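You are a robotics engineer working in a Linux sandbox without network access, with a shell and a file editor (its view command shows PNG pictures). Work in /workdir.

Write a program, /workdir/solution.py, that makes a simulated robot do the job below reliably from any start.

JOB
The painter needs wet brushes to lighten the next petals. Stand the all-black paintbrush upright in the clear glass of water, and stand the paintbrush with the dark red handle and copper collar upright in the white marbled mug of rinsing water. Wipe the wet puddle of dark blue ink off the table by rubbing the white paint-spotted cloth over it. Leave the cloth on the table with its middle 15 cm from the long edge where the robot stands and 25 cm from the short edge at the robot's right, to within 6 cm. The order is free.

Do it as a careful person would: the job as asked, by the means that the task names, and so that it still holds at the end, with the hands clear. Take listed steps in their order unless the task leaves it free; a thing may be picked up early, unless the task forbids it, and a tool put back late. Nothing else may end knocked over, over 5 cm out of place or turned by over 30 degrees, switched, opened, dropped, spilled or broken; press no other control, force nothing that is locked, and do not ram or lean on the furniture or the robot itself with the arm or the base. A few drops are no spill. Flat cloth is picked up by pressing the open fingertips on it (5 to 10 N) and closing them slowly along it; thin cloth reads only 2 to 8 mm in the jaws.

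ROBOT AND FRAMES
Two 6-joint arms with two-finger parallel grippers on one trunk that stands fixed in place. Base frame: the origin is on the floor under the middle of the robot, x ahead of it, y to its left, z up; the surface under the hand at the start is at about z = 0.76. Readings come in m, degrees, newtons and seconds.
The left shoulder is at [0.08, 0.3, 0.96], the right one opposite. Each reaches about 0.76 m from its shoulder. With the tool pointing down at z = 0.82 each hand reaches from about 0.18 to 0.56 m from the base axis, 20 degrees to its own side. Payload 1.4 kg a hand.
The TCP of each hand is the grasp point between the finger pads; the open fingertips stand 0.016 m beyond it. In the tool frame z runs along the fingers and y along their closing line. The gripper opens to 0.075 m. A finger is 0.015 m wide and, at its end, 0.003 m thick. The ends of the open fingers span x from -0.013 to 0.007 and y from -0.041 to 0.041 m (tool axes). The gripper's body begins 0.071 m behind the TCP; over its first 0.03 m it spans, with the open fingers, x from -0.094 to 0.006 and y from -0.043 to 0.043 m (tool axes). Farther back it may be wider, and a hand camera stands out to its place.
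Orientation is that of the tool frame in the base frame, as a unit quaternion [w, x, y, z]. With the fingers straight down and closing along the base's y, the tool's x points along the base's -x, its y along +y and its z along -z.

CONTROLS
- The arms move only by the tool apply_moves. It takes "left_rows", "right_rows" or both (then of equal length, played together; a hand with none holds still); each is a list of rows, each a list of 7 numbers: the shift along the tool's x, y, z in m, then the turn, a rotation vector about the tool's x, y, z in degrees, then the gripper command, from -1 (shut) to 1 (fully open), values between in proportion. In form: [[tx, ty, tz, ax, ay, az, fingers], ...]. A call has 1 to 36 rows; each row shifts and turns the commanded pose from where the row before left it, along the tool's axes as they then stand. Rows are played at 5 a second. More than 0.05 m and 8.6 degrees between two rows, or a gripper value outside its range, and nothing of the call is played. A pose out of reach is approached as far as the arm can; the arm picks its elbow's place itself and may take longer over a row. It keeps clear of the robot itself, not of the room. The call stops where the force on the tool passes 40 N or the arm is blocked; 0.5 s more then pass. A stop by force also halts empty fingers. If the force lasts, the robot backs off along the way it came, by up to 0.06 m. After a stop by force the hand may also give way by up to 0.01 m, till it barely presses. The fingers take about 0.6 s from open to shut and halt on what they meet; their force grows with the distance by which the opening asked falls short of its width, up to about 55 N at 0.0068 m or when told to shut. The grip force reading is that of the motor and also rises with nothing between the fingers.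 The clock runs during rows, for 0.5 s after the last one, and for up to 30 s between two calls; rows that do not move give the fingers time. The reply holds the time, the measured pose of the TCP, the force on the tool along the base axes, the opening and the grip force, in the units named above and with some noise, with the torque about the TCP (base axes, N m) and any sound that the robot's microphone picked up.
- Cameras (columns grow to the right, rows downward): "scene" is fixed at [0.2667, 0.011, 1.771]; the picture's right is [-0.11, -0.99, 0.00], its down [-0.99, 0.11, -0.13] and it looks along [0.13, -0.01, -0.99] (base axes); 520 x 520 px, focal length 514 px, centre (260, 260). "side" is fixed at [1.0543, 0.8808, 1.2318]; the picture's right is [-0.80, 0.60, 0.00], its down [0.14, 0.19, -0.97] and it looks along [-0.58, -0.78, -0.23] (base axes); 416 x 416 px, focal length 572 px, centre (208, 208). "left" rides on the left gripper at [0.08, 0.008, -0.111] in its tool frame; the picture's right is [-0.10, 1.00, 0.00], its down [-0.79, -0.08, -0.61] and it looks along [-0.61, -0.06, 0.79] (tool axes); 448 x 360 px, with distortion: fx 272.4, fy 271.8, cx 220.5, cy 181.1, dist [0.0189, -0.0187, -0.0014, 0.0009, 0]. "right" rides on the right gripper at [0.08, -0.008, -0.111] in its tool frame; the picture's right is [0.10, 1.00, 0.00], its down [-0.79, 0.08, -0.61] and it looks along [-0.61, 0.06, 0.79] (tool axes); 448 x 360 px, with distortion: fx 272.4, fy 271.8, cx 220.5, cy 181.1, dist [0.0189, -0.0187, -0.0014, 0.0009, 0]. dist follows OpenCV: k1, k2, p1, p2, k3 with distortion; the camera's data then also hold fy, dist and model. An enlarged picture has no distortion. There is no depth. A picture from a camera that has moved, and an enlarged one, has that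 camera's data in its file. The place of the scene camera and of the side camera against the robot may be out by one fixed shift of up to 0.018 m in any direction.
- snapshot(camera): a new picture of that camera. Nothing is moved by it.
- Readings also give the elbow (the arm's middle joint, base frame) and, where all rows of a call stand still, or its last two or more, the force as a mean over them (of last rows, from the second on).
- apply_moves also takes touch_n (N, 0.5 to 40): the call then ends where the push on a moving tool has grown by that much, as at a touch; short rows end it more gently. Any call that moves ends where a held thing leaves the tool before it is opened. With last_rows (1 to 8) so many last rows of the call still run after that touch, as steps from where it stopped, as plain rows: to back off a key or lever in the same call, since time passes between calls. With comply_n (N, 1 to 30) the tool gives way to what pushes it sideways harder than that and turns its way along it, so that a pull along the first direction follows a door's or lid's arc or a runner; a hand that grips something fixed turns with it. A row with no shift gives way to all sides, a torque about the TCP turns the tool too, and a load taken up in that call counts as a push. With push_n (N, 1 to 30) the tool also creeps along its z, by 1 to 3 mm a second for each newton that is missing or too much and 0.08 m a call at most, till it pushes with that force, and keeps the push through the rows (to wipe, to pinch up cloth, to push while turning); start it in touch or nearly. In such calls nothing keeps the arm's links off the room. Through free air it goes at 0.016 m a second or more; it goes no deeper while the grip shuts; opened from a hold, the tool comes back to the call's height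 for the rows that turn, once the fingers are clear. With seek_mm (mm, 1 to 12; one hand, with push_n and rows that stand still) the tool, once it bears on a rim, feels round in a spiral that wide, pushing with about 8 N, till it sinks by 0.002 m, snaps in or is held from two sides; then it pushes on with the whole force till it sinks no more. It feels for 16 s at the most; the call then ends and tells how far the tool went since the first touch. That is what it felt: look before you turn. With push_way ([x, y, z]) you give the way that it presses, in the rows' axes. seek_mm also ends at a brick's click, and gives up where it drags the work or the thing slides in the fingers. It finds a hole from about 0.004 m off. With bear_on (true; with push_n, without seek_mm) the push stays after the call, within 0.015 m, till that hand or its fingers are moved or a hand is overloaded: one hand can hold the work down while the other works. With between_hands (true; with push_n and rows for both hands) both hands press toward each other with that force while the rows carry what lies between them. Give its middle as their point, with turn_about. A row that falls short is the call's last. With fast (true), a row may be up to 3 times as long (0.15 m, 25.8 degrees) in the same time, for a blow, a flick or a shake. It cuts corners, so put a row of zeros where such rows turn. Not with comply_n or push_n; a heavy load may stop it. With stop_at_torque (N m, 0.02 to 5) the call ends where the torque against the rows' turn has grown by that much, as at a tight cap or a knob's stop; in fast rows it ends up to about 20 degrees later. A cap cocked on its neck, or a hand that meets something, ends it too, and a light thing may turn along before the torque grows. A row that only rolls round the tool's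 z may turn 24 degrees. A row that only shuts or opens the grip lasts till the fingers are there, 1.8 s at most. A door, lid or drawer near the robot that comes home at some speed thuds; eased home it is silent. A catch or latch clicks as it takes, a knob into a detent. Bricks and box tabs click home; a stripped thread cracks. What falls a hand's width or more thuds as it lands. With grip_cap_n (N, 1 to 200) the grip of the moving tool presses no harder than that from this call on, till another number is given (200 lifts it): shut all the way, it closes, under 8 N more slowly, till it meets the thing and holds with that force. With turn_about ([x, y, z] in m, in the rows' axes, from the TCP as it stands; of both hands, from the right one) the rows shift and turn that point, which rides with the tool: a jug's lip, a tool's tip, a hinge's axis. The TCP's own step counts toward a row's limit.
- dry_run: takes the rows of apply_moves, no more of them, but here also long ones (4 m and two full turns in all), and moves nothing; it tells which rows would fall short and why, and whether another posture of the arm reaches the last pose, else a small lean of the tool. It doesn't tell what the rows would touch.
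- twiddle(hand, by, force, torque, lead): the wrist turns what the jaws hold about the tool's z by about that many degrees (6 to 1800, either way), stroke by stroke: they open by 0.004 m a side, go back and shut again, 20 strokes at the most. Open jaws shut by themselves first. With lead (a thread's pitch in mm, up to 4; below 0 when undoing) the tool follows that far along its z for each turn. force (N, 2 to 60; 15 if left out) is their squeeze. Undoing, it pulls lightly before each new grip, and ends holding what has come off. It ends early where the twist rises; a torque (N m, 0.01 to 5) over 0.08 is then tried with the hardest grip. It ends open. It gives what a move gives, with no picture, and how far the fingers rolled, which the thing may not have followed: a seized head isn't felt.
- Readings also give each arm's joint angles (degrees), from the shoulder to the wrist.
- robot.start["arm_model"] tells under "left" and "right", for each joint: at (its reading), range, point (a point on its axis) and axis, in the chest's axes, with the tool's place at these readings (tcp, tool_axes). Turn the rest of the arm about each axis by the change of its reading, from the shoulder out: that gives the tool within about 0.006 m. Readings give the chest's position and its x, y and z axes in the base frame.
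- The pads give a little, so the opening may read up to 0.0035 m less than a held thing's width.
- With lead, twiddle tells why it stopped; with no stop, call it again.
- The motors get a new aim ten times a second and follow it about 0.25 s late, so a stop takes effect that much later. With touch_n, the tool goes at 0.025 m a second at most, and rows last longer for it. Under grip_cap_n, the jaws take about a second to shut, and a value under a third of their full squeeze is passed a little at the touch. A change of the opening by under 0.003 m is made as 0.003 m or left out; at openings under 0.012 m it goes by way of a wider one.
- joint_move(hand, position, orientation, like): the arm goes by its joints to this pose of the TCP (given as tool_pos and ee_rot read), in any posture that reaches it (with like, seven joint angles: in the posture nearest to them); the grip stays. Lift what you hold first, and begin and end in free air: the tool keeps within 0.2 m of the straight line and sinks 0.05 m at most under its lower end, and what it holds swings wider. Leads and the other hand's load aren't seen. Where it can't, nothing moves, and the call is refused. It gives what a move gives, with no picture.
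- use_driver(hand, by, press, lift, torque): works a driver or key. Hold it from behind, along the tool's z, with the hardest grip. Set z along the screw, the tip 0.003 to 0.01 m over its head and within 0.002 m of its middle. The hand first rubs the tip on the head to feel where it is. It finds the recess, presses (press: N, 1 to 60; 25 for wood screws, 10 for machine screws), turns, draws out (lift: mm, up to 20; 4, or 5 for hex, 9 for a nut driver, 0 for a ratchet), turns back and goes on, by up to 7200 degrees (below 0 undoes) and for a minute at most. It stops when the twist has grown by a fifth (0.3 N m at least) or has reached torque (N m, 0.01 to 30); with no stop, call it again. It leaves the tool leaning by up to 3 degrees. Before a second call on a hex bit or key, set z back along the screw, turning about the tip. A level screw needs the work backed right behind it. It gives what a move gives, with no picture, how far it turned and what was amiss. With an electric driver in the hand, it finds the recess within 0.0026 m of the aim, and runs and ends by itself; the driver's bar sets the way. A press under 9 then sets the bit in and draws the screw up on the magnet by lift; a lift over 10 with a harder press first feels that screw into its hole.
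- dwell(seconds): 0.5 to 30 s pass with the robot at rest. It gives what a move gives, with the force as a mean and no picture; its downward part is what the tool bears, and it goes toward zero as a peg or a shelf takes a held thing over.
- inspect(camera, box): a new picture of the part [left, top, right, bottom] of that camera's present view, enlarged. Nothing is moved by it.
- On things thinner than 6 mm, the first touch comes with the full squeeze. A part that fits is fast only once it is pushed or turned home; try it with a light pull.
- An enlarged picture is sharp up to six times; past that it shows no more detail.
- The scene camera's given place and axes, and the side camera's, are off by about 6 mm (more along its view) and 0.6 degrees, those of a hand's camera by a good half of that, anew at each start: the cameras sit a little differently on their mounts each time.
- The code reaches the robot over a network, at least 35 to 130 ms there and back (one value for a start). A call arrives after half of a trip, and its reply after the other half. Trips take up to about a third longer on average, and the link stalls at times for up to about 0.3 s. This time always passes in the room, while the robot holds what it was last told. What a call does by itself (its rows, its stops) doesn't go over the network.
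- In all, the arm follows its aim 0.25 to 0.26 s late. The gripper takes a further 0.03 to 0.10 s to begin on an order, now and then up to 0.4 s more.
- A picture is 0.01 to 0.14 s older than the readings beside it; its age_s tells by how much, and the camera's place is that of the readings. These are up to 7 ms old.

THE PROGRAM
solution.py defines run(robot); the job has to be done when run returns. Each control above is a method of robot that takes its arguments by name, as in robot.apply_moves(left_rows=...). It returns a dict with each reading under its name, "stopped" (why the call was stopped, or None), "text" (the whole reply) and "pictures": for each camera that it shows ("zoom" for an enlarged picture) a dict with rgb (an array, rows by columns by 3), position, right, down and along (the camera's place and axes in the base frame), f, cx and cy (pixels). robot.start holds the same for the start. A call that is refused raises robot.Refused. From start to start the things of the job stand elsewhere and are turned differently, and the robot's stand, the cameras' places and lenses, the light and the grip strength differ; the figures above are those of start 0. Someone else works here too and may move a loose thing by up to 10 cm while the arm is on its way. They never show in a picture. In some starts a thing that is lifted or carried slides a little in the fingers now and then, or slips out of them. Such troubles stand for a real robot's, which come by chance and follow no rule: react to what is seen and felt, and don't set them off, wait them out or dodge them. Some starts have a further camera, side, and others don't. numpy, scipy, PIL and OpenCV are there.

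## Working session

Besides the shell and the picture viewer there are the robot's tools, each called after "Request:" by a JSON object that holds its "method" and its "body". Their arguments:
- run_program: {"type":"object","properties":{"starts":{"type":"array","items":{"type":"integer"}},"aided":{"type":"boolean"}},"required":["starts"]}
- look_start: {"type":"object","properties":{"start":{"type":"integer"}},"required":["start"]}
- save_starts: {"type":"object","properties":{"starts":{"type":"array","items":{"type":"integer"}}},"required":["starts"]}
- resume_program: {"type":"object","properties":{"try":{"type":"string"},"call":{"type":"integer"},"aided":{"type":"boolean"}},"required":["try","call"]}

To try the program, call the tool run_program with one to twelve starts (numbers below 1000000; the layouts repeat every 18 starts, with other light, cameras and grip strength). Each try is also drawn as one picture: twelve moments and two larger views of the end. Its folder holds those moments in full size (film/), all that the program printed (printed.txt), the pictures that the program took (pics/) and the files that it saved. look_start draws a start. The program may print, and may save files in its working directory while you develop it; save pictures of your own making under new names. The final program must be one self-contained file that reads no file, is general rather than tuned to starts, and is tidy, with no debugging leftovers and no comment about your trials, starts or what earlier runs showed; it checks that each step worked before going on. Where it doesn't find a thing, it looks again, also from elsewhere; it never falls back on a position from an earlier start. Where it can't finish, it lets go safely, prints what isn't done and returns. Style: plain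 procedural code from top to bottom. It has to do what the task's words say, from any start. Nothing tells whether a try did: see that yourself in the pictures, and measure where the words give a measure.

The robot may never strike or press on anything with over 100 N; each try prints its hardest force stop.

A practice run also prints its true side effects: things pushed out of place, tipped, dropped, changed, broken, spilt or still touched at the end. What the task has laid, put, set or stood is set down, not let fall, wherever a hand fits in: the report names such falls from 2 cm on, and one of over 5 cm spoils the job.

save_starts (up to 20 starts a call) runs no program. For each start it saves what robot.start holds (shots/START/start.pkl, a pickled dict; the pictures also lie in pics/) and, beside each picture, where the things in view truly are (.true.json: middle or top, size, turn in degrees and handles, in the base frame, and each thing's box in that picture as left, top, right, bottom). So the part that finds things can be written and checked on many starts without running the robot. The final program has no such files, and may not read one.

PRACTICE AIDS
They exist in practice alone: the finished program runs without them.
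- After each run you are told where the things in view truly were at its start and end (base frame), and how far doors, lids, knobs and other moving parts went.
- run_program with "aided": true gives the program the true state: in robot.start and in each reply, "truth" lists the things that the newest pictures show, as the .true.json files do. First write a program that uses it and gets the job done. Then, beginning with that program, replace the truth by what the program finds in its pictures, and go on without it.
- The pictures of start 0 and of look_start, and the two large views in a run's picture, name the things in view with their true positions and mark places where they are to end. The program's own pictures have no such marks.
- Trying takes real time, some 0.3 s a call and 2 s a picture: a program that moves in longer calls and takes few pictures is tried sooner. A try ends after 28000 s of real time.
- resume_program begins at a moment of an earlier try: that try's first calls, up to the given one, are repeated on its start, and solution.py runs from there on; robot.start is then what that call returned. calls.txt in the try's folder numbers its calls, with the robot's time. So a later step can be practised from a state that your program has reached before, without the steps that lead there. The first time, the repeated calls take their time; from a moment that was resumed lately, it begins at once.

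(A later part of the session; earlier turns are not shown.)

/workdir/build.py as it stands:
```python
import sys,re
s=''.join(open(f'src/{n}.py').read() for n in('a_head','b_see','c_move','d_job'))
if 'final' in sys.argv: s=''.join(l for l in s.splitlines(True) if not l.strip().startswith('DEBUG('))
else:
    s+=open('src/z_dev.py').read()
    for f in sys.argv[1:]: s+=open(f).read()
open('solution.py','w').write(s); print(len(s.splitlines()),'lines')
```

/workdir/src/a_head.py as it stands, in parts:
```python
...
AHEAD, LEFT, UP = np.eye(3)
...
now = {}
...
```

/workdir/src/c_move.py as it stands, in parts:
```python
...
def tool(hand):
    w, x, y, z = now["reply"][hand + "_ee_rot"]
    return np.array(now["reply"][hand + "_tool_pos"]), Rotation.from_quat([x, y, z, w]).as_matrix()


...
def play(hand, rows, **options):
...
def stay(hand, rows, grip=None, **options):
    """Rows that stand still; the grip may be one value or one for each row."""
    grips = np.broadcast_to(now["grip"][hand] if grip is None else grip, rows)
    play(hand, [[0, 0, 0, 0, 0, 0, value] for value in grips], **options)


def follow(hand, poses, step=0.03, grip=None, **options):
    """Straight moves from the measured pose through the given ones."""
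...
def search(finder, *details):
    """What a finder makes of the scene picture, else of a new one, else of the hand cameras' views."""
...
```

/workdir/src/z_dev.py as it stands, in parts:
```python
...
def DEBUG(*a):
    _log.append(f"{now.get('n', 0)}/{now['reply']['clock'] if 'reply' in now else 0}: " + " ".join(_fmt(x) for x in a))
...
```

Request:
{"method": "run_program", "body": {"starts": [3,4,6,7,8,9], "aided": true}}

```text
start 3: the program ran to its end; ended at 239 s after 114 calls; force stops 0; side effects: none; picture: runs/012_start3/film.png
truly, at the start (base frame, m): black round brush middle [0.326, 0.07, 0.764], turned -90.0 degrees; water glass middle [0.596, -0.202, 0.806], turned 173.0 degrees; dark red round brush middle [0.371, 0.0, 0.764], turned -90.0 degrees; marbled mug middle [0.654, -0.082, 0.807], turned -172.0 degrees; blotting cloth middle [0.363, -0.272, 0.763], its own corners [[0.271, -0.193, 0.763], [0.284, -0.36, 0.763], [0.45, -0.349, 0.766], [0.438, -0.183, 0.763]], 100% lying open; white table top [0.725, 0.25, 0.76], turned -90.0 degrees; sap green paint pan middle [0.558, 0.276, 0.766], turned -101.0 degrees; burnt sienna paint pan middle [0.551, 0.238, 0.766], turned -101.0 degrees; turquoise paint pan middle [0.566, 0.314, 0.766], turned -101.0 degrees; blue grey paint pan middle [0.544, 0.2, 0.766], turned -101.0 degrees; ultramarine paint pan middle [0.573, 0.351, 0.766], turned -101.0 degrees; folding palette middle [0.574, 0.253, 0.766], turned -101.0 degrees; lamp black paint pan middle [0.537, 0.162, 0.766], turned -101.0 degrees; orange paint pan middle [0.597, 0.269, 0.766], turned -101.0 degrees; scarlet paint pan middle [0.59, 0.231, 0.766], turned -101.0 degrees; yellow ochre paint pan middle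 [0.604, 0.306, 0.766], turned -101.0 degrees
truly, at the end (base frame, m): black round brush middle [0.626, -0.222, 0.859], turned 83.0 degrees; water glass middle [0.596, -0.202, 0.806], turned 173.0 degrees; dark red round brush middle [0.687, -0.056, 0.854], turned 103.0 degrees; marbled mug middle [0.654, -0.082, 0.807], turned -172.0 degrees; blotting cloth middle [0.379, -0.239, 0.771], its own corners [[0.285, -0.205, 0.763], [0.318, -0.32, 0.763], [0.476, -0.272, 0.766], [0.421, -0.159, 0.763]], 69% lying open; white table top [0.725, 0.25, 0.76], turned -90.0 degrees; eraser middle [0.58, 0.52, 0.766], turned -20.0 degrees; graphite pencil middle [0.59, 0.595, 0.764], turned 4.0 degrees
truly, parts that move: brush tuft turns from 0 (shut) to 75 (open) degrees: -0 at the start, -2.5 to 63.6 on the way, -2.5 at the end; brush tuft turns from 0 (shut) to 75 (open) degrees: 0 at the start, 0 to 0 on the way, 0 at the end; brush tuft turns from 0 (shut) to 75 (open) degrees: -0 at the start, -0 to -0 on the way, -0 at the end; brush tuft turns from 0 (shut) to 75 (open) degrees: -0 at the start, -0 to -0 on the way, -0 at the end; brush tuft turns from 0 (shut) to 75 (open) degrees: -0 at the start, -0 to -0 on the way, -0 at the end; brush tuft turns from 0 (shut) to 75 (open) degrees: -0 at the start, -0 to -0 on the way, -0 at the end; brush tuft turns from 0 (shut) to 75 (open) degrees: 0.1 at the start, 0.1 to 0.1 on the way, 0.1 at the end; brush tuft turns from 0 (shut) to 75 (open) degrees: 0.1 at the start, 0.1 to 0.1 on the way, 0.1 at the end

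start 4: the program ran to its end; ended at 234 s after 119 calls; force stops 0; side effects: none; picture: runs/012_start4/film.png
truly, at the start (base frame, m): black round brush middle [0.326, 0.17, 0.764], turned -90.0 degrees; water glass middle [0.597, -0.078, 0.806], turned 112.0 degrees; dark red round brush middle [0.371, 0.1, 0.764], turned -90.0 degrees; marbled mug middle [0.531, 0.137, 0.807], turned 73.0 degrees; blotting cloth middle [0.363, -0.172, 0.763], its own corners [[0.271, -0.093, 0.763], [0.284, -0.26, 0.763], [0.45, -0.249, 0.766], [0.438, -0.083, 0.763]], 100% lying open; white table top [0.725, 0.35, 0.76], turned -90.0 degrees; brush tuft middle [0.426, 0.17, 0.764], turned to -0.0 degrees (shut 0.0, open 75.0); lamp black paint pan middle [0.537, 0.262, 0.766], turned -101.0 degrees; blue grey paint pan middle [0.544, 0.3, 0.766], turned -101.0 degrees; burnt sienna paint pan middle [0.551, 0.338, 0.766], turned -101.0 degrees; sap green paint pan middle [0.558, 0.376, 0.766], turned -101.0 degrees; violet paint pan middle [0.575, 0.255, 0.766], turned -101.0 degrees; rose paint pan middle [0.582, 0.293, 0.766], turned -101.0 degrees; folding palette middle [0.574, 0.353, 0.766], turned -101.0 degrees; scarlet paint pan middle [0.59, 0.331, 0.766], turned -101.0 degrees; turquoise paint pan middle [0.566, 0.414, 0.766], turned -101.0 degrees
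truly, at the end (base frame, m): black round brush middle [0.632, -0.089, 0.859], turned 100.0 degrees; water glass middle [0.597, -0.078, 0.806], turned 112.0 degrees; dark red round brush middle [0.503, 0.151, 0.852], turned 152.0 degrees; marbled mug middle [0.522, 0.148, 0.807], turned 97.0 degrees; blotting cloth middle [0.385, -0.146, 0.768], its own corners [[0.305, -0.061, 0.767], [0.319, -0.224, 0.764], [0.477, -0.216, 0.765], [0.43, -0.065, 0.763]], 82% lying open; white table top [0.725, 0.35, 0.76], turned -90.0 degrees; ultramarine paint pan middle [0.573, 0.451, 0.766], turned -101.0 degrees; turquoise paint pan middle [0.566, 0.414, 0.766], turned -101.0 degrees; sap green paint pan middle [0.558, 0.376, 0.766], turned -101.0 degrees
truly, parts that move: brush tuft turns from 0 (shut) to 75 (open) degrees: -0 at the start, -2.2 to -0 on the way, -2.2 at the end; brush tuft turns from 0 (shut) to 75 (open) degrees: 0 at the start, 0 to 0 on the way, 0 at the end; brush tuft turns from 0 (shut) to 75 (open) degrees: -0 at the start, -0 to -0 on the way, -0 at the end; brush tuft turns from 0 (shut) to 75 (open) degrees: 0 at the start, 0 to 0 on the way, 0 at the end; brush tuft turns from 0 (shut) to 75 (open) degrees: -0 at the start, -0 to -0 on the way, -0 at the end; brush tuft turns from 0 (shut) to 75 (open) degrees: -0 at the start, -0 to -0 on the way, -0 at the end; brush tuft turns from 0 (shut) to 75 (open) degrees: 0.1 at the start, 0.1 to 0.1 on the way, 0.1 at the end; brush tuft turns from 0 (shut) to 75 (open) degrees: 0.1 at the start, 0.1 to 0.1 on the way, 0.1 at the end

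start 6: the program ran to its end; ended at 209 s after 112 calls; force stops 0; side effects: none; picture: runs/012_start6/film.png
truly, at the start (base frame, m): black round brush middle [0.276, 0.12, 0.764], turned -90.0 degrees; water glass middle [0.603, -0.114, 0.806], turned -146.0 degrees; dark red round brush middle [0.321, 0.05, 0.764], turned -90.0 degrees; marbled mug middle [0.543, 0.094, 0.807], turned -152.0 degrees; blotting cloth middle [0.313, -0.222, 0.763], its own corners [[0.221, -0.143, 0.763], [0.234, -0.31, 0.763], [0.4, -0.299, 0.766], [0.388, -0.133, 0.763]], 100% lying open; burnt sienna paint pan middle [0.501, 0.288, 0.766], turned -101.0 degrees; blue grey paint pan middle [0.494, 0.25, 0.766], turned -101.0 degrees; sap green paint pan middle [0.508, 0.326, 0.766], turned -101.0 degrees; lamp black paint pan middle [0.487, 0.212, 0.766], turned -101.0 degrees; folding palette middle [0.524, 0.303, 0.766], turned -101.0 degrees; turquoise paint pan middle [0.516, 0.364, 0.766], turned -101.0 degrees; scarlet paint pan middle [0.54, 0.281, 0.766], turned -101.0 degrees; rose paint pan middle [0.532, 0.243, 0.766], turned -101.0 degrees; orange paint pan middle [0.547, 0.319, 0.766], turned -101.0 degrees; violet paint pan middle [0.525, 0.205, 0.766], turned -101.0 degrees; yellow ochre paint pan middle [0.554, 0.356, 0.766], turned -101.0 degrees
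truly, at the end (base frame, m): black round brush middle [0.639, -0.113, 0.859], turned 86.0 degrees; water glass middle [0.603, -0.114, 0.806], turned -146.0 degrees; dark red round brush middle [0.584, 0.098, 0.852], turned 98.0 degrees; marbled mug middle [0.543, 0.094, 0.807], turned -152.0 degrees; blotting cloth middle [0.331, -0.211, 0.765], its own corners [[0.236, -0.145, 0.763], [0.273, -0.308, 0.764], [0.427, -0.264, 0.766], [0.379, -0.117, 0.763]], 92% lying open; turquoise paint pan middle [0.516, 0.364, 0.766], turned -101.0 degrees; sap green paint pan middle [0.508, 0.326, 0.766], turned -101.0 degrees; burnt sienna paint pan middle [0.501, 0.288, 0.766], turned -101.0 degrees; yellow ochre paint pan middle [0.554, 0.356, 0.766], turned -101.0 degrees
truly, parts that move: brush tuft turns from 0 (shut) to 75 (open) degrees: -0 at the start, -0.1 to 2.5 on the way, -0 at the end; brush tuft turns from 0 (shut) to 75 (open) degrees: 0 at the start, 0 to 0 on the way, 0 at the end; brush tuft turns from 0 (shut) to 75 (open) degrees: -0 at the start, -0 to -0 on the way, -0 at the end; brush tuft turns from 0 (shut) to 75 (open) degrees: 0 at the start, 0 to 0 on the way, 0 at the end; brush tuft turns from 0 (shut) to 75 (open) degrees: 0 at the start, 0 to 0 on the way, 0 at the end; brush tuft turns from 0 (shut) to 75 (open) degrees: -0 at the start, -0 to -0 on the way, -0 at the end; brush tuft turns from 0 (shut) to 75 (open) degrees: -0.1 at the start, -0.1 to -0.1 on the way, -0.1 at the end; brush tuft turns from 0 (shut) to 75 (open) degrees: -0.1 at the start, -0.1 to -0.1 on the way, -0.1 at the end

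start 7: the program ran to its end; ended at 229 s after 124 calls; force stops 0; side effects: none; picture: runs/012_start7/film.png
truly, at the start (base frame, m): black round brush middle [0.326, 0.17, 0.764], turned -90.0 degrees; water glass middle [0.681, -0.044, 0.806], turned 174.0 degrees; dark red round brush middle [0.371, 0.1, 0.764], turned -90.0 degrees; marbled mug middle [0.554, 0.052, 0.807], turned 10.0 degrees; blotting cloth middle [0.363, -0.172, 0.763], its own corners [[0.271, -0.093, 0.763], [0.284, -0.26, 0.763], [0.45, -0.249, 0.766], [0.438, -0.083, 0.763]], 100% lying open; white table top [0.725, 0.35, 0.76], turned -90.0 degrees; brush tuft middle [0.426, 0.17, 0.764], turned to -0.0 degrees (shut 0.0, open 75.0); lamp black paint pan middle [0.537, 0.262, 0.766], turned -101.0 degrees; blue grey paint pan middle [0.544, 0.3, 0.766], turned -101.0 degrees; burnt sienna paint pan middle [0.551, 0.338, 0.766], turned -101.0 degrees; sap green paint pan middle [0.558, 0.376, 0.766], turned -101.0 degrees; violet paint pan middle [0.575, 0.255, 0.766], turned -101.0 degrees; rose paint pan middle [0.582, 0.293, 0.766], turned -101.0 degrees; folding palette middle [0.574, 0.353, 0.766], turned -101.0 degrees; scarlet paint pan middle [0.59, 0.331, 0.766], turned -101.0 degrees; turquoise paint pan middle [0.566, 0.414, 0.766], turned -101.0 degrees
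truly, at the end (base frame, m): black round brush middle [0.717, -0.048, 0.858], turned -176.0 degrees; water glass middle [0.681, -0.044, 0.806], turned 174.0 degrees; dark red round brush middle [0.564, 0.059, 0.853], turned 144.0 degrees; marbled mug middle [0.554, 0.052, 0.807], turned 10.0 degrees; blotting cloth middle [0.383, -0.146, 0.769], its own corners [[0.316, -0.052, 0.766], [0.313, -0.215, 0.763], [0.467, -0.223, 0.765], [0.431, -0.075, 0.763]], 76% lying open; white table top [0.725, 0.35, 0.76], turned -90.0 degrees; ultramarine paint pan middle [0.573, 0.451, 0.766], turned -101.0 degrees; turquoise paint pan middle [0.566, 0.414, 0.766], turned -101.0 degrees
truly, parts that move: brush tuft turns from 0 (shut) to 75 (open) degrees: -0 at the start, -0 to 7.1 on the way, 7.1 at the end; brush tuft turns from 0 (shut) to 75 (open) degrees: 0 at the start, 0 to 0 on the way, 0 at the end; brush tuft turns from 0 (shut) to 75 (open) degrees: -0 at the start, -0 to -0 on the way, -0 at the end; brush tuft turns from 0 (shut) to 75 (open) degrees: -0.1 at the start, -0.1 to -0.1 on the way, -0.1 at the end; brush tuft turns from 0 (shut) to 75 (open) degrees: -0.1 at the start, -0.1 to -0.1 on the way, -0.1 at the end; brush tuft turns from 0 (shut) to 75 (open) degrees: -0.1 at the start, -0.1 to -0.1 on the way, -0.1 at the end; brush tuft turns from 0 (shut) to 75 (open) degrees: -0.1 at the start, -0.1 to -0.1 on the way, -0.1 at the end; brush tuft turns from 0 (shut) to 75 (open) degrees: -0.1 at the start, -0.1 to -0.1 on the way, -0.1 at the end

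start 8: the program ran to its end; ended at 243 s after 124 calls; force stops 0; side effects: none; picture: runs/012_start8/film.png
truly, at the start (base frame, m): black round brush middle [0.326, 0.12, 0.764], turned -90.0 degrees; water glass middle [0.594, -0.149, 0.806], turned -28.0 degrees; dark red round brush middle [0.371, 0.05, 0.764], turned -90.0 degrees; marbled mug middle [0.602, -0.007, 0.807], turned -104.0 degrees; blotting cloth middle [0.363, -0.222, 0.763], its own corners [[0.271, -0.143, 0.763], [0.284, -0.31, 0.763], [0.45, -0.299, 0.766], [0.438, -0.133, 0.763]], 100% lying open; white table top [0.725, 0.3, 0.76], turned -90.0 degrees; burnt sienna paint pan middle [0.551, 0.288, 0.766], turned -101.0 degrees; blue grey paint pan middle [0.544, 0.25, 0.766], turned -101.0 degrees; sap green paint pan middle [0.558, 0.326, 0.766], turned -101.0 degrees; lamp black paint pan middle [0.537, 0.212, 0.766], turned -101.0 degrees; folding palette middle [0.574, 0.303, 0.766], turned -101.0 degrees; turquoise paint pan middle [0.566, 0.364, 0.766], turned -101.0 degrees; brush tuft middle [0.426, 0.12, 0.764], turned to -0.0 degrees (shut 0.0, open 75.0); scarlet paint pan middle [0.59, 0.281, 0.766], turned -101.0 degrees; rose paint pan middle [0.582, 0.243, 0.766], turned -101.0 degrees; orange paint pan middle [0.597, 0.319, 0.766], turned -101.0 degrees
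truly, at the end (base frame, m): black round brush middle [0.618, -0.177, 0.859], turned 148.0 degrees; water glass middle [0.594, -0.149, 0.806], turned -28.0 degrees; dark red round brush middle [0.622, 0.031, 0.853], turned 104.0 degrees; marbled mug middle [0.602, -0.007, 0.807], turned -104.0 degrees; blotting cloth middle [0.376, -0.191, 0.768], its own corners [[0.29, -0.206, 0.765], [0.303, -0.261, 0.763], [0.468, -0.245, 0.766], [0.402, -0.102, 0.763]], 73% lying open; white table top [0.725, 0.3, 0.76], turned -90.0 degrees; eraser middle [0.58, 0.57, 0.766], turned -20.0 degrees; graphite pencil middle [0.59, 0.645, 0.764], turned 4.0 degrees
truly, parts that move: brush tuft turns from 0 (shut) to 75 (open) degrees: -0 at the start, -6.1 to 75 on the way, -6.1 at the end; brush tuft turns from 0 (shut) to 75 (open) degrees: 0 at the start, 0 to 0 on the way, 0 at the end; brush tuft turns from 0 (shut) to 75 (open) degrees: -0 at the start, -0 to -0 on the way, -0 at the end; brush tuft turns from 0 (shut) to 75 (open) degrees: 0 at the start, 0 to 0 on the way, 0 at the end; brush tuft turns from 0 (shut) to 75 (open) degrees: -0 at the start, -0 to -0 on the way, -0 at the end; brush tuft turns from 0 (shut) to 75 (open) degrees: 0.1 at the start, 0.1 to 0.1 on the way, 0.1 at the end; brush tuft turns from 0 (shut) to 75 (open) degrees: 0.1 at the start, 0.1 to 0.1 on the way, 0.1 at the end; brush tuft turns from 0 (shut) to 75 (open) degrees: 0.1 at the start, 0.1 to 0.1 on the way, 0.1 at the end

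start 9: the program ran to its end; ended at 221 s after 118 calls; force stops 0; side effects: none; picture: runs/012_start9/film.png
truly, at the start (base frame, m): black round brush middle [0.326, 0.12, 0.764], turned -90.0 degrees; water glass middle [0.51, -0.13, 0.806], turned -175.0 degrees; dark red round brush middle [0.371, 0.05, 0.764], turned -90.0 degrees; marbled mug middle [0.597, 0.097, 0.807], turned 88.0 degrees; blotting cloth middle [0.363, -0.222, 0.763], its own corners [[0.271, -0.143, 0.763], [0.284, -0.31, 0.763], [0.45, -0.299, 0.766], [0.438, -0.133, 0.763]], 100% lying open; white table top [0.725, 0.3, 0.76], turned -90.0 degrees; burnt sienna paint pan middle [0.551, 0.288, 0.766], turned -101.0 degrees; blue grey paint pan middle [0.544, 0.25, 0.766], turned -101.0 degrees; sap green paint pan middle [0.558, 0.326, 0.766], turned -101.0 degrees; lamp black paint pan middle [0.537, 0.212, 0.766], turned -101.0 degrees; folding palette middle [0.574, 0.303, 0.766], turned -101.0 degrees; turquoise paint pan middle [0.566, 0.364, 0.766], turned -101.0 degrees; brush tuft middle [0.426, 0.12, 0.764], turned to -0.0 degrees (shut 0.0, open 75.0); scarlet paint pan middle [0.59, 0.281, 0.766], turned -101.0 degrees; rose paint pan middle [0.582, 0.243, 0.766], turned -101.0 degrees; orange paint pan middle [0.597, 0.319, 0.766], turned -101.0 degrees
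truly, at the end (base frame, m): black round brush middle [0.544, -0.144, 0.859], turned 122.0 degrees; water glass middle [0.51, -0.13, 0.806], turned -175.0 degrees; dark red round brush middle [0.622, 0.069, 0.852], turned 86.0 degrees; marbled mug middle [0.597, 0.096, 0.807], turned 89.0 degrees; blotting cloth middle [0.383, -0.201, 0.767], its own corners [[0.34, -0.102, 0.764], [0.295, -0.263, 0.763], [0.458, -0.285, 0.766], [0.435, -0.122, 0.763]], 84% lying open; white table top [0.725, 0.3, 0.76], turned -90.0 degrees; eraser middle [0.58, 0.57, 0.766], turned -20.0 degrees
truly, parts that move: brush tuft turns from 0 (shut) to 75 (open) degrees: -0 at the start, -0 to -0 on the way, -0 at the end; brush tuft turns from 0 (shut) to 75 (open) degrees: 0 at the start, 0 to 0 on the way, 0 at the end; brush tuft turns from 0 (shut) to 75 (open) degrees: -0 at the start, -0 to -0 on the way, -0 at the end; brush tuft turns from 0 (shut) to 75 (open) degrees: -0 at the start, -0 to -0 on the way, 0 at the end; brush tuft turns from 0 (shut) to 75 (open) degrees: -0 at the start, -0 to -0 on the way, -0 at the end; brush tuft turns from 0 (shut) to 75 (open) degrees: -0.1 at the start, -0.1 to -0.1 on the way, -0.1 at the end; brush tuft turns from 0 (shut) to 75 (open) degrees: -0.1 at the start, -0.1 to -0.1 on the way, -0.1 at the end; brush tuft turns from 0 (shut) to 75 (open) degrees: -0.1 at the start, -0.1 to -0.1 on the way, -0.1 at the end
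```

```bash
cd /workdir && grep -v -e ' line ' -e outline -e ': mug' -e ': glass' -e 'cloth spots' -e 'T water' -e 'T blott' -e 'T black' runs/012_start4/log.txt | cut -c1-200 | sed -n 14,90p
```

```text
5/8.4:   T marbled m (0.531 0.137 0.807) 73 0
6/9.5:   . l 4 () [0.398 0.299 0.972] (0.6 0.2 -2.2) 0.075 [0 25 0 76 80 90 0] 
6/9.5:   T dark red  (0.371 0.1 0.764) -90 89
6/9.5:   T marbled m (0.531 0.137 0.807) 73 0
7/10.9:   . l 22 () [0.214 0.567 0.991] (2.8 6.2 2.9) 0.075 [-60 10 0 90 72 89 0] 
7/10.9:   T dark red  (0.371 0.1 0.764) -90 89
7/10.9:   T marbled m (0.531 0.137 0.807) 73 0
8/15.9:   T dark red  (0.371 0.1 0.764) -90 89
8/15.9:   T marbled m (0.531 0.137 0.807) 73 0
9/15.9:   . r 27 () [0.389 0.0146 0.835] (-0.4 -0.2 0.5) 0.075 [44 59 0 50 71 90 4] 
9/15.9:   T dark red  (0.371 0.1 0.764) -90 89
9/15.9:   T marbled m (0.531 0.137 0.807) 73 0
10/22.3:   T dark red  (0.371 0.1 0.764) -90 89
10/22.3:   T marbled m (0.531 0.137 0.807) 73 0
10/22.3: shift [-0.01448 0.01699 -1.11e-16] 738 765
11/22.3:   . r 27 () [0.217 -0.567 0.991] (2.1 -2.3 1.2) 0.075 [-59 11 0 89 72 91 0] 
11/22.3:   T dark red  (0.371 0.1 0.764) -90 89
11/22.3:   T marbled m (0.531 0.137 0.807) 73 0
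12/28.5:   T dark red  (0.371 0.1 0.764) -90 89
12/28.5:   T marbled m (0.531 0.137 0.807) 73 0
12/28.5: edges ([0.232 -0.2 0.76] [-1 0 -0]) ([0.42 -0.39 0.76] [-0.004363 -1 -0])
12/28.5: place [0.382 -0.14 0.76]
12/28.5: JOB red
13/28.5:   T dark red  (0.371 0.1 0.764) -90 89
13/28.5:   T marbled m (0.531 0.137 0.807) 73 0
14/28.5:   T dark red  (0.371 0.1 0.764) -90 89
14/28.5:   T marbled m (0.531 0.137 0.807) 73 0
14/28.5: standing plan right 8.87 1.8 -15 65 150 0.12 0.598 0.04278
14/28.5: standing plan right 28.7 1.8 -30 65 150 0.12 0.61 0.04257
14/28.5: standing plan right 67.3 5.13 -15 35 150 0.12 0.612 0.04086
14/28.5: standing plan right 11.7 1.8 -30 35 150 0.12 0.605 0.03582
14/28.5: standing plan right 23.8 2.4 0 65 150 0.16 0.595 0.06172
14/28.5: standing plan right 61 2.4 -15 65 150 0.16 0.611 0.06139
14/28.5: standing plan right 35.8 2.4 -30 35 150 0.16 0.604 0.06319
14/28.5: pick plan red [0.28 0.109 0.764] 0.5 1.44 12.1 right -5.5 12 0.05 put_in_cup
15/28.5:   . r 36 () [0.428 -0.0323 0.908] (-0.7 -0.8 0.6) 0.075 [45 36 0 76 62 100 -87] 
15/28.5:   T dark red  (0.371 0.1 0.764) -90 89
15/28.5:   T marbled m (0.531 0.137 0.807) 73 0
16/38.9:   . r 8 () [0.312 0.113 0.87] (-0.7 -3.6 1.5) 0.075 [68 43 0 73 59 102 -107] 
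16/38.9:   T dark red  (0.371 0.1 0.764) -90 89
16/38.9:   T marbled m (0.531 0.137 0.807) 73 0
17/41.1:   T dark red  (0.371 0.1 0.764) -90 89
17/41.1:   T marbled m (0.531 0.137 0.807) 73 0
17/41.1: handle 0.897 ([-0.007917 0.008037 0] 4.5 0.04767 0.006)
18/41.1:   . r 3 () [0.317 0.122 0.801] (-1.7 -4 2.2) 0.038 [67 52 0 74 50 102 -108] 
18/41.1:   T dark red  (0.371 0.1 0.764) -90 89
18/41.1:   T marbled m (0.531 0.137 0.807) 73 0
19/42.4:   T dark red  (0.371 0.1 0.764) -90 89
19/42.4:   T marbled m (0.531 0.137 0.807) 73 0
19/42.4: handle 0.899 ([0.004223 -0.002677 0] 4.5 0.04253 0.006)
20/42.4:   . r 1 () [0.319 0.12 0.801] (-0.2 3.3 0.8) 0.038 [67 52 0 74 50 102 -108] 
20/42.4:   T dark red  (0.371 0.1 0.764) -90 89
20/42.4:   T marbled m (0.531 0.137 0.807) 73 0
21/43.2:   . r 14 (push_n) [0.325 0.12 0.778] (-2.8 -1.7 4.5) 0.038 [66 54 0 75 47 102 -109] 
21/43.2:   T dark red  (0.371 0.1 0.764) -90 89
21/43.2:   T marbled m (0.531 0.137 0.807) 73 0
22/46.6:   . r 8 (grip_cap_n) [0.329 0.126 0.778] (-2.8 -4 3.7) 0.0053 [66 54 0 75 45 102 -109] 
22/46.6:   T dark red  (0.373 0.106 0.764) -100 89
22/46.6:   T marbled m (0.531 0.137 0.807) 73 0
23/50.8:   . r 3 (grip_cap_n) [0.329 0.126 0.778] (-2.1 -4.7 3.7) 0.005 [66 54 0 75 45 102 -109] 
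23/50.8:   T dark red  (0.373 0.106 0.764) -100 89
23/50.8:   T marbled m (0.531 0.137 0.807) 73 0
23/51.9: hold {name:red end:[-0.05572 -1.933e-19 0.001294] way:[0.978 3.586e-18 0.208]} 0.005
24/51.9:   . r 5 () [0.304 0.12 0.87] (0.6 1.7 -2.8) 0.005 [69 49 0 63 68 101 -106] 
24/51.9:   T dark red  (0.349 0.098 0.855) -100 90
24/51.9:   T marbled m (0.531 0.137 0.807) 73 0
25/53.5:   . r 1 () [0.305 0.129 0.898] (0.8 2.7 -0.8) 0.005 [69 46 0 61 69 101 -106] 
25/53.5:   T dark red  (0.35 0.107 0.882) -100 89
25/53.5:   T marbled m (0.531 0.137 0.807) 73 0
25/54.3: standing plan right 12.2 1.8 -15 65 150 0.12 0.598 0.04278
26/54.3:   . r 22 () [0.408 0.227 1.03] (2.1 4.9 2.1) 0.0047 [66 44 0 60 10 130 0] 
26/54.3:   T dark red  (0.422 0.221 0.976) 113 166
26/54.3:   T marbled m (0.531 0.137 0.807) 73 0
27/59.4:   . r 1 () [0.41 0.227 1.01] (-2.2 -2.5 1.1) 0.0047 [66 46 0 61 9 130 0] 
27/59.4:   T dark red  (0.424 0.22 0.958) 113 165
27/59.4:   T marbled m (0.531 0.137 0.807) 73 0
28/60.2:   T dark red  (0.424 0.22 0.958) 113 165
```

View /workdir/runs/012_start4/film.png

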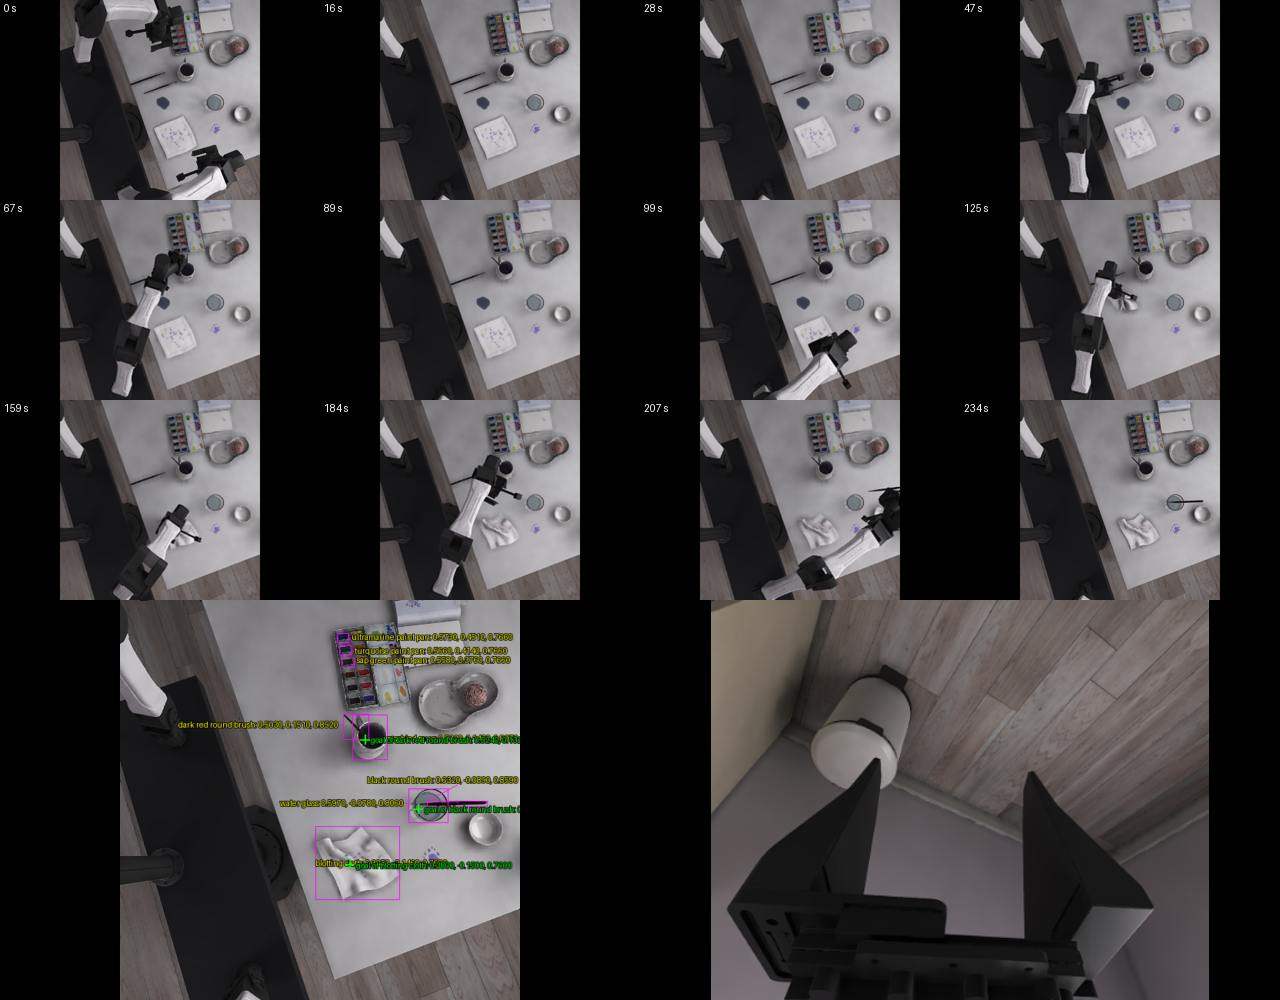

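```bash
cd /workdir && cat > vlog.py <<'E'
import sys,re
f=sys.argv[1]; a=int(sys.argv[2]) if len(sys.argv)>2 else 0; b=int(sys.argv[3]) if len(sys.argv)>3 else 9999
moves='m' in sys.argv[4:]
last={}
for l in open(f+'/log.txt'):
    m=re.match(r'(\d+)/',l)
    if not m: print(l,end=''); continue
    n=int(m.group(1)); l=l.rstrip()
    if '  T ' in l:
        k=l.split('  T ')[1][:9]; v=l.split('  T ')[1][9:]
        if last.get(k)==v: continue
        last[k]=v
        if not moves and k[:4] not in('marb','wate'): continue
    elif '  . ' in l:
        if not moves: continue
    elif any(w in l for w in(' line ','outline',': mug',': glass','cloth spots')): continue
    elif 'standing plan' in l and 'p' not in sys.argv[4:]: continue
    if a<=n<=b: print(l[:200])
E
python3 vlog.py runs/012_start4 28 46 m
```

```text
28/60.2: cup [-0.001 -0.001 0]
28/60.2: held 0.849 0.837 0.965 0.009712 0.09727 -0.006 3 -0.01027
28/60.2: offsets [-0.003783 0.01054 0] [0.0006791 0.01103 0]
29/60.2:   . r 1 () [0.412 0.226 1.02] (2.3 7.3 2.9) 0.0047 [66 46 0 58 12 130 0]
29/60.2:   T dark red  (0.425 0.219 0.968) 113 165
30/61.4:   . r 7 () [0.512 0.157 1.01] (0 0 -0.9) 0.0047 [53 44 0 64 6 118 -6]
30/61.4:   T dark red  (0.525 0.15 0.957) 113 164
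31/63.4:   . r 1 () [0.514 0.162 1.02] (4.7 6 0.1) 0.0047 [53 44 0 62 6 118 -7]
31/63.4:   T dark red  (0.528 0.156 0.971) 113 165
32/64.2: still 0.415 3.03e+05 0.965
33/64.2:   . r 11 () [0.518 0.146 0.919] (-1.1 0.2 2) 0.0047 [51 47 0 82 -20 116 -7]
33/64.2:   T dark red  (0.533 0.143 0.868) 113 167
34/67.0:   . r 2 () [0.518 0.142 0.909] (0.3 1.3 1.5) 0.0047 [51 47 0 84 -22 116 -8]
34/67.0:   T dark red  (0.533 0.139 0.858) 113 167
35/68.0:   . r 1 () [0.516 0.142 0.902] (-3.7 -4.4 2.9) 0.0047 [51 48 0 84 -22 116 -8]
35/68.0:   T dark red  (0.531 0.137 0.852) 113 166
36/68.8: still 0.194 1.72e+05 1
37/68.8:   . r 7 (push_n push_way) [0.517 0.142 0.901] (-1.5 0.5 4.6) 0.0047 [51 48 0 84 -23 116 -8]
37/68.8:   T dark red  (0.533 0.137 0.852) 113 165
38/70.9:   . r 1 () [0.515 0.139 0.889] (-1.6 0 2.8) 0.0168 [51 49 0 84 -22 116 -8]
38/70.9:   T dark red  (0.532 0.15 0.854) 132 148
39/71.8:   . r 1 () [0.514 0.138 0.882] (1.2 0.5 0.8) 0.0257 [51 49 0 85 -22 116 -8]
39/71.8:   T dark red  (0.531 0.15 0.854) 132 148
40/72.6:   . r 1 () [0.515 0.136 0.881] (-0.9 -1 1.2) 0.0377 [51 49 0 85 -22 117 -8]
40/72.6:   T dark red  (0.532 0.15 0.854) 133 148
41/73.6:   . r 1 () [0.516 0.134 0.882] (-0.1 -1.1 1.5) 0.0527 [51 49 0 85 -22 117 -8]
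41/73.6:   T dark red  (0.531 0.155 0.854) 134 145
41/73.6:   T marbled m (0.53 0.14 0.808) 73 3
42/74.5:   . r 1 () [0.516 0.134 0.882] (-1.6 -0.3 1.7) 0.0675 [51 49 0 85 -22 117 -8]
42/74.5:   T dark red  (0.529 0.161 0.853) 136 141
42/74.5:   T marbled m (0.529 0.143 0.809) 73 7
43/75.5:   . r 10 () [0.429 0.0971 0.995] (0.1 -1 -2.7) 0.0678 [56 22 0 102 -9 120 -6]
43/75.5:   T dark red  (0.503 0.151 0.852) 152 146
43/75.5:   T marbled m (0.522 0.148 0.807) 97 0
45/79.1:   . r 3 () [0.429 0.0972 0.995] (0.7 -0.2 -2.4) 0.0678 [56 22 0 102 -9 120 -6]
46/80.3:   . r 3 () [0.43 0.097 1.06] (-0.6 -1.2 -3.7) 0.0678 [56 19 0 91 5 120 -6]
```

```bash
cd /workdir && for d in runs/011_start{5,1,2} runs/012_start{3,4,6,7,8,9}; do echo $d; python3 - $d <<'E'
import sys,re
L=[l for l in open(sys.argv[1]+'/log.txt')]
M=[(i,l) for i,l in enumerate(L) if '  . ' in l]
for k,(i,l) in enumerate(M):
    if 'push_way' in l:
        out=[]
        for j,m in M[k-1:k+6]:
            p=re.search(r'\[(.*?)\] \((.*?)\)',m); out.append(p.group(1).split()[2]+'/'+p.group(2).split()[2])
        nm='dark red' if not any('JOB black' in x for x in L[:i]) else 'black rou'
        t=[[x for x in L[:j+6] if 'T '+nm in x][-1].split('(')[1].split(')')[0].split()[2] for j in (M[k-1][0],i)]
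        print('  ',nm,' '.join(out),t)
E
done
```

```text
runs/011_start5
   dark red 0.902/3.9 0.882/2.8 0.881/0.8 0.881/2.1 0.881/1.5 0.881/2.5 0.881/2 ['0.876', '0.856']
   black rou 0.9/2.4 0.878/1.8 0.878/1.6 0.878/0.9 0.878/1.7 0.878/1.1 0.878/1.6 ['0.907', '0.886']
runs/011_start1
   dark red 0.899/2.4 0.894/2 0.891/1.6 0.891/-0.2 0.892/0.6 0.891/-0.9 0.891/0 ['0.854', '0.849']
   black rou 0.91/2.2 0.889/2.8 0.889/2.1 0.889/2.3 0.889/2.7 0.889/2.7 0.889/1.8 ['0.89', '0.869']
runs/011_start2
   dark red 0.9/0.7 0.898/2.8 0.893/2.7 0.891/1.5 0.887/1.2 0.886/1.6 0.886/1 ['0.849', '0.848']
   black rou 0.928/1.3 0.92/3.6 0.923/0.1 0.922/0.6 0.922/0.3 0.922/1.2 0.922/0.4 ['0.869', '0.863']
runs/012_start3
   dark red 0.898/0.9 0.89/3.9 0.892/-0.6 0.892/-0.5 0.892/0.6 0.892/1.1 0.892/1 ['0.858', '0.85']
   black rou 0.911/2.7 0.897/4 0.899/-1.2 0.899/-1.2 0.899/1.3 0.898/-1 0.898/0.3 ['0.876', '0.863']
runs/012_start4
   dark red 0.902/2.9 0.901/4.6 0.889/2.8 0.882/0.8 0.881/1.2 0.882/1.5 0.882/1.7 ['0.852', '0.852']
   black rou 0.901/2.4 0.891/4.1 0.89/2.9 0.889/2.9 0.883/1.6 0.883/2.7 0.883/1.6 ['0.87', '0.86']
runs/012_start6
   dark red 0.905/3.4 0.886/1.8 0.885/1.8 0.885/1.8 0.885/2.1 0.885/1.1 0.885/1.9 ['0.87', '0.851']
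   black rou 0.902/2.9 0.882/1.3 0.881/1 0.881/1.8 0.881/2 0.881/0.3 0.882/1.5 ['0.89', '0.87']
runs/012_start7
   dark red 0.901/2.7 0.897/2.1 0.89/2.2 0.887/2.2 0.887/1.3 0.887/1.3 0.887/1.6 ['0.852', '0.85']
   black rou 0.894/-0.6 0.894/1.4 0.893/1.4 0.893/0.8 0.893/0.8 0.893/-0.1 0.893/0.7 ['0.868', '0.869']
runs/012_start8
   dark red 0.891/2.4 0.886/3.5 0.888/0.5 0.888/-0.4 0.887/0.2 0.887/-0.2 0.887/-0.2 ['0.854', '0.849']
   black rou 0.91/2.8 0.901/3.3 0.896/2.9 0.893/2.6 0.89/1.4 0.89/1.7 0.89/2.4 ['0.872', '0.863']
runs/012_start9
   dark red 0.902/2.5 0.901/4 0.891/2.3 0.884/1.9 0.884/1.9 0.88/1.5 0.879/2.2 ['0.848', '0.848']
   black rou 0.926/0 0.912/4.2 0.904/0.7 0.904/1.3 0.904/0.8 0.904/2.1 0.904/1.9 ['0.873', '0.859']
```

```bash
cd /workdir && cat > tmp/x1.py <<'E'

def _run(robot):
    now.update(robot=robot, reply=robot.start, grip={"right": -1, "left": 1}, hold={}, whole={}, cups={}, standing={})
    hand='right'
    P,R=tool(hand)
    up=R.T@UP
    play(hand,[[*(0.001*up),0,0,0,-1]])
    play(hand,[[0,0,0,0,0,0,-0.55]])
    stay(hand,1,grip=-0.3)
    for g in (0,0.4,0.8):
        play(hand,[[*(0.005*up),0,0,0,g]])
    P = tool(hand)[0]
    follow(hand, [(P - 0.07 * R[:, 2], R), (P - 0.1 * R[:, 2] + 0.1 * UP, R)], step=0.02)
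E
python3 build.py tmp/x1.py; sed -n 35,39p runs/012_start4/calls.txt
```

```text
1193 lines
35 68.8 s apply_moves
36 68.9 s inspect
37 70.9 s apply_moves
38 71.8 s apply_moves
39 72.6 s apply_moves
```

Request:
{"method": "resume_program", "body": {"try": "runs/012_start4", "call": 37, "aided": true}}

```text
start 4: the program ran to its end; ended at 80 s after 7 calls; force stops 0; side effects: none; picture: runs/013_start4/film.png
truly, at the start (base frame, m): black round brush middle [0.326, 0.17, 0.764], turned -90.0 degrees; water glass middle [0.597, -0.078, 0.806], turned 112.0 degrees; dark red round brush middle [0.371, 0.1, 0.764], turned -90.0 degrees; marbled mug middle [0.531, 0.137, 0.807], turned 73.0 degrees; blotting cloth middle [0.363, -0.172, 0.763], its own corners [[0.271, -0.093, 0.763], [0.284, -0.26, 0.763], [0.45, -0.249, 0.766], [0.438, -0.083, 0.763]], 100% lying open; white table top [0.725, 0.35, 0.76], turned -90.0 degrees; brush tuft middle [0.426, 0.17, 0.764], turned to -0.0 degrees (shut 0.0, open 75.0); lamp black paint pan middle [0.537, 0.262, 0.766], turned -101.0 degrees; blue grey paint pan middle [0.544, 0.3, 0.766], turned -101.0 degrees; burnt sienna paint pan middle [0.551, 0.338, 0.766], turned -101.0 degrees; sap green paint pan middle [0.558, 0.376, 0.766], turned -101.0 degrees; violet paint pan middle [0.575, 0.255, 0.766], turned -101.0 degrees; rose paint pan middle [0.582, 0.293, 0.766], turned -101.0 degrees; folding palette middle [0.574, 0.353, 0.766], turned -101.0 degrees; scarlet paint pan middle [0.59, 0.331, 0.766], turned -101.0 degrees; turquoise paint pan middle [0.566, 0.414, 0.766], turned -101.0 degrees
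truly, at the end (base frame, m): black round brush middle [0.326, 0.17, 0.764], turned -90.0 degrees; water glass middle [0.597, -0.078, 0.806], turned 112.0 degrees; dark red round brush middle [0.532, 0.15, 0.854], turned 138.0 degrees; marbled mug middle [0.531, 0.137, 0.807], turned 73.0 degrees; blotting cloth middle [0.363, -0.172, 0.763], its own corners [[0.271, -0.093, 0.763], [0.284, -0.26, 0.763], [0.45, -0.249, 0.766], [0.438, -0.083, 0.763]], 100% lying open; white table top [0.725, 0.35, 0.76], turned -90.0 degrees; brush tuft middle [0.426, 0.17, 0.764], turned to -0.0 degrees (shut 0.0, open 75.0); brush tuft middle [0.539, 0.101, 0.774], turned to -3.4 degrees (shut 0.0, open 75.0); lamp black paint pan middle [0.537, 0.262, 0.766], turned -101.0 degrees; violet paint pan middle [0.575, 0.255, 0.766], turned -101.0 degrees; blue grey paint pan middle [0.544, 0.3, 0.766], turned -101.0 degrees; rose paint pan middle [0.582, 0.293, 0.766], turned -101.0 degrees; burnt sienna paint pan middle [0.551, 0.338, 0.766], turned -101.0 degrees; scarlet paint pan middle [0.59, 0.331, 0.766], turned -101.0 degrees; folding palette middle [0.574, 0.353, 0.766], turned -101.0 degrees; sap green paint pan middle [0.558, 0.376, 0.766], turned -101.0 degrees
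truly, parts that move: brush tuft turns from 0 (shut) to 75 (open) degrees: -0 at the start, -0 to -0 on the way, -0 at the end; brush tuft turns from 0 (shut) to 75 (open) degrees: 0 at the start, 0 to 0 on the way, 0 at the end; brush tuft turns from 0 (shut) to 75 (open) degrees: -0 at the start, -0 to -0 on the way, -0 at the end; brush tuft turns from 0 (shut) to 75 (open) degrees: 0 at the start, 0 to 0 on the way, 0 at the end; brush tuft turns from 0 (shut) to 75 (open) degrees: -0 at the start, -0 to -0 on the way, -0 at the end; brush tuft turns from 0 (shut) to 75 (open) degrees: -0 at the start, -0 to -0 on the way, -0 at the end; brush tuft turns from 0 (shut) to 75 (open) degrees: 0.1 at the start, 0.1 to 0.1 on the way, 0.1 at the end; brush tuft turns from 0 (shut) to 75 (open) degrees: 0.1 at the start, 0.1 to 0.1 on the way, 0.1 at the end
```

```bash
cd /workdir && python3 vlog.py runs/013_start4 0 20 m | grep -v -e 'T water' -e 'T blot' -e 'T black'
```

```text
1/70.9:   . r 1 () [0.517 0.143 0.901] (-1.9 -0.4 4.9) 0.0047 [51 48 0 84 -23 116 -8]
1/70.9:   T dark red  (0.533 0.137 0.852) 113 165
1/70.9:   T marbled m (0.531 0.137 0.807) 73 0
2/71.6:   . r 1 () [0.515 0.139 0.89] (-1.2 -0.6 2.8) 0.0168 [51 48 0 85 -22 116 -8]
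2/71.6:   T dark red  (0.532 0.15 0.854) 137 149
3/72.6:   . r 1 () [0.515 0.139 0.89] (-1 -1.2 3.4) 0.0257 [51 48 0 85 -22 116 -8]
3/72.6:   T dark red  (0.532 0.15 0.854) 137 148
4/73.5:   . r 1 () [0.514 0.137 0.888] (-2 -1.4 0.6) 0.0377 [51 48 0 85 -21 116 -8]
4/73.5:   T dark red  (0.532 0.15 0.854) 138 148
5/74.8:   . r 1 () [0.512 0.136 0.885] (-3.3 -2.5 0.7) 0.0527 [51 48 0 85 -20 116 -8]
6/76.1:   . r 1 () [0.511 0.134 0.882] (-2.1 -2.2 -0.4) 0.0678 [51 48 0 84 -19 116 -8]
7/77.3:   . r 10 () [0.425 0.0961 1.01] (-0.2 -0.4 -3.3) 0.0678 [57 20 0 104 -13 122 -6]
```

```bash
cd /workdir && cat > tmp/x1.py <<'E'

def _run(robot):
    now.update(robot=robot, reply=robot.start, grip={"right": -1, "left": 1}, hold={}, whole={}, cups={}, standing={})
    hand='right'
    P,R=tool(hand)
    stay(hand, 14, push_n=1.5, push_way=[float(value) for value in R.T @ -UP])
    DEBUG(now['reply']['text'][:900], list(now['reply']))
    P,R=tool(hand)
    for _ in range(8):
        follow(hand, [(tool(hand)[0]+0.007*UP, tool(hand)[1])])
        if tool(hand)[0][2]>P[2]+0.001: break
    for grip in (-0.55, -0.3, 0, 0.4, 0.8):
        stay(hand, 1, grip=grip)
    P = tool(hand)[0]
    follow(hand, [(P - 0.07 * R[:, 2], R), (P - 0.1 * R[:, 2] + 0.1 * UP, R)], step=0.02)
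E
python3 build.py tmp/x1.py
```

```text
1195 lines
```

Request:
{"method": "resume_program", "body": {"try": "runs/012_start4", "call": 33, "aided": true}}

```text
start 4: the program ran to its end; ended at 80 s after 10 calls; force stops 0; side effects: none; picture: runs/014_start4/film.png
truly, at the start (base frame, m): black round brush middle [0.326, 0.17, 0.764], turned -90.0 degrees; water glass middle [0.597, -0.078, 0.806], turned 112.0 degrees; dark red round brush middle [0.371, 0.1, 0.764], turned -90.0 degrees; marbled mug middle [0.531, 0.137, 0.807], turned 73.0 degrees; blotting cloth middle [0.363, -0.172, 0.763], its own corners [[0.271, -0.093, 0.763], [0.284, -0.26, 0.763], [0.45, -0.249, 0.766], [0.438, -0.083, 0.763]], 100% lying open; white table top [0.725, 0.35, 0.76], turned -90.0 degrees; brush tuft middle [0.426, 0.17, 0.764], turned to -0.0 degrees (shut 0.0, open 75.0); lamp black paint pan middle [0.537, 0.262, 0.766], turned -101.0 degrees; blue grey paint pan middle [0.544, 0.3, 0.766], turned -101.0 degrees; burnt sienna paint pan middle [0.551, 0.338, 0.766], turned -101.0 degrees; sap green paint pan middle [0.558, 0.376, 0.766], turned -101.0 degrees; violet paint pan middle [0.575, 0.255, 0.766], turned -101.0 degrees; rose paint pan middle [0.582, 0.293, 0.766], turned -101.0 degrees; folding palette middle [0.574, 0.353, 0.766], turned -101.0 degrees; scarlet paint pan middle [0.59, 0.331, 0.766], turned -101.0 degrees; turquoise paint pan middle [0.566, 0.414, 0.766], turned -101.0 degrees
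truly, at the end (base frame, m): black round brush middle [0.326, 0.17, 0.764], turned -90.0 degrees; water glass middle [0.597, -0.078, 0.806], turned 112.0 degrees; dark red round brush middle [0.528, 0.15, 0.853], turned 111.0 degrees; marbled mug middle [0.531, 0.137, 0.807], turned 73.0 degrees; blotting cloth middle [0.363, -0.172, 0.763], its own corners [[0.271, -0.093, 0.763], [0.284, -0.26, 0.763], [0.45, -0.249, 0.766], [0.438, -0.083, 0.763]], 100% lying open; white table top [0.725, 0.35, 0.76], turned -90.0 degrees; brush tuft middle [0.426, 0.17, 0.764], turned to -0.0 degrees (shut 0.0, open 75.0); brush tuft middle [0.531, 0.098, 0.774], turned to -2.4 degrees (shut 0.0, open 75.0); lamp black paint pan middle [0.537, 0.262, 0.766], turned -101.0 degrees; violet paint pan middle [0.575, 0.255, 0.766], turned -101.0 degrees; blue grey paint pan middle [0.544, 0.3, 0.766], turned -101.0 degrees; rose paint pan middle [0.582, 0.293, 0.766], turned -101.0 degrees; burnt sienna paint pan middle [0.551, 0.338, 0.766], turned -101.0 degrees; scarlet paint pan middle [0.59, 0.331, 0.766], turned -101.0 degrees; folding palette middle [0.574, 0.353, 0.766], turned -101.0 degrees; sap green paint pan middle [0.558, 0.376, 0.766], turned -101.0 degrees
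truly, parts that move: brush tuft turns from 0 (shut) to 75 (open) degrees: -0 at the start, -0 to -0 on the way, -0 at the end; brush tuft turns from 0 (shut) to 75 (open) degrees: 0 at the start, 0 to 0 on the way, 0 at the end; brush tuft turns from 0 (shut) to 75 (open) degrees: -0 at the start, -0 to -0 on the way, -0 at the end; brush tuft turns from 0 (shut) to 75 (open) degrees: 0 at the start, 0 to 0 on the way, 0 at the end; brush tuft turns from 0 (shut) to 75 (open) degrees: -0 at the start, -0 to -0 on the way, -0 at the end; brush tuft turns from 0 (shut) to 75 (open) degrees: -0 at the start, -0 to -0 on the way, -0 at the end; brush tuft turns from 0 (shut) to 75 (open) degrees: 0.1 at the start, 0.1 to 0.1 on the way, 0.1 at the end; brush tuft turns from 0 (shut) to 75 (open) degrees: 0.1 at the start, 0.1 to 0.1 on the way, 0.1 at the end
```

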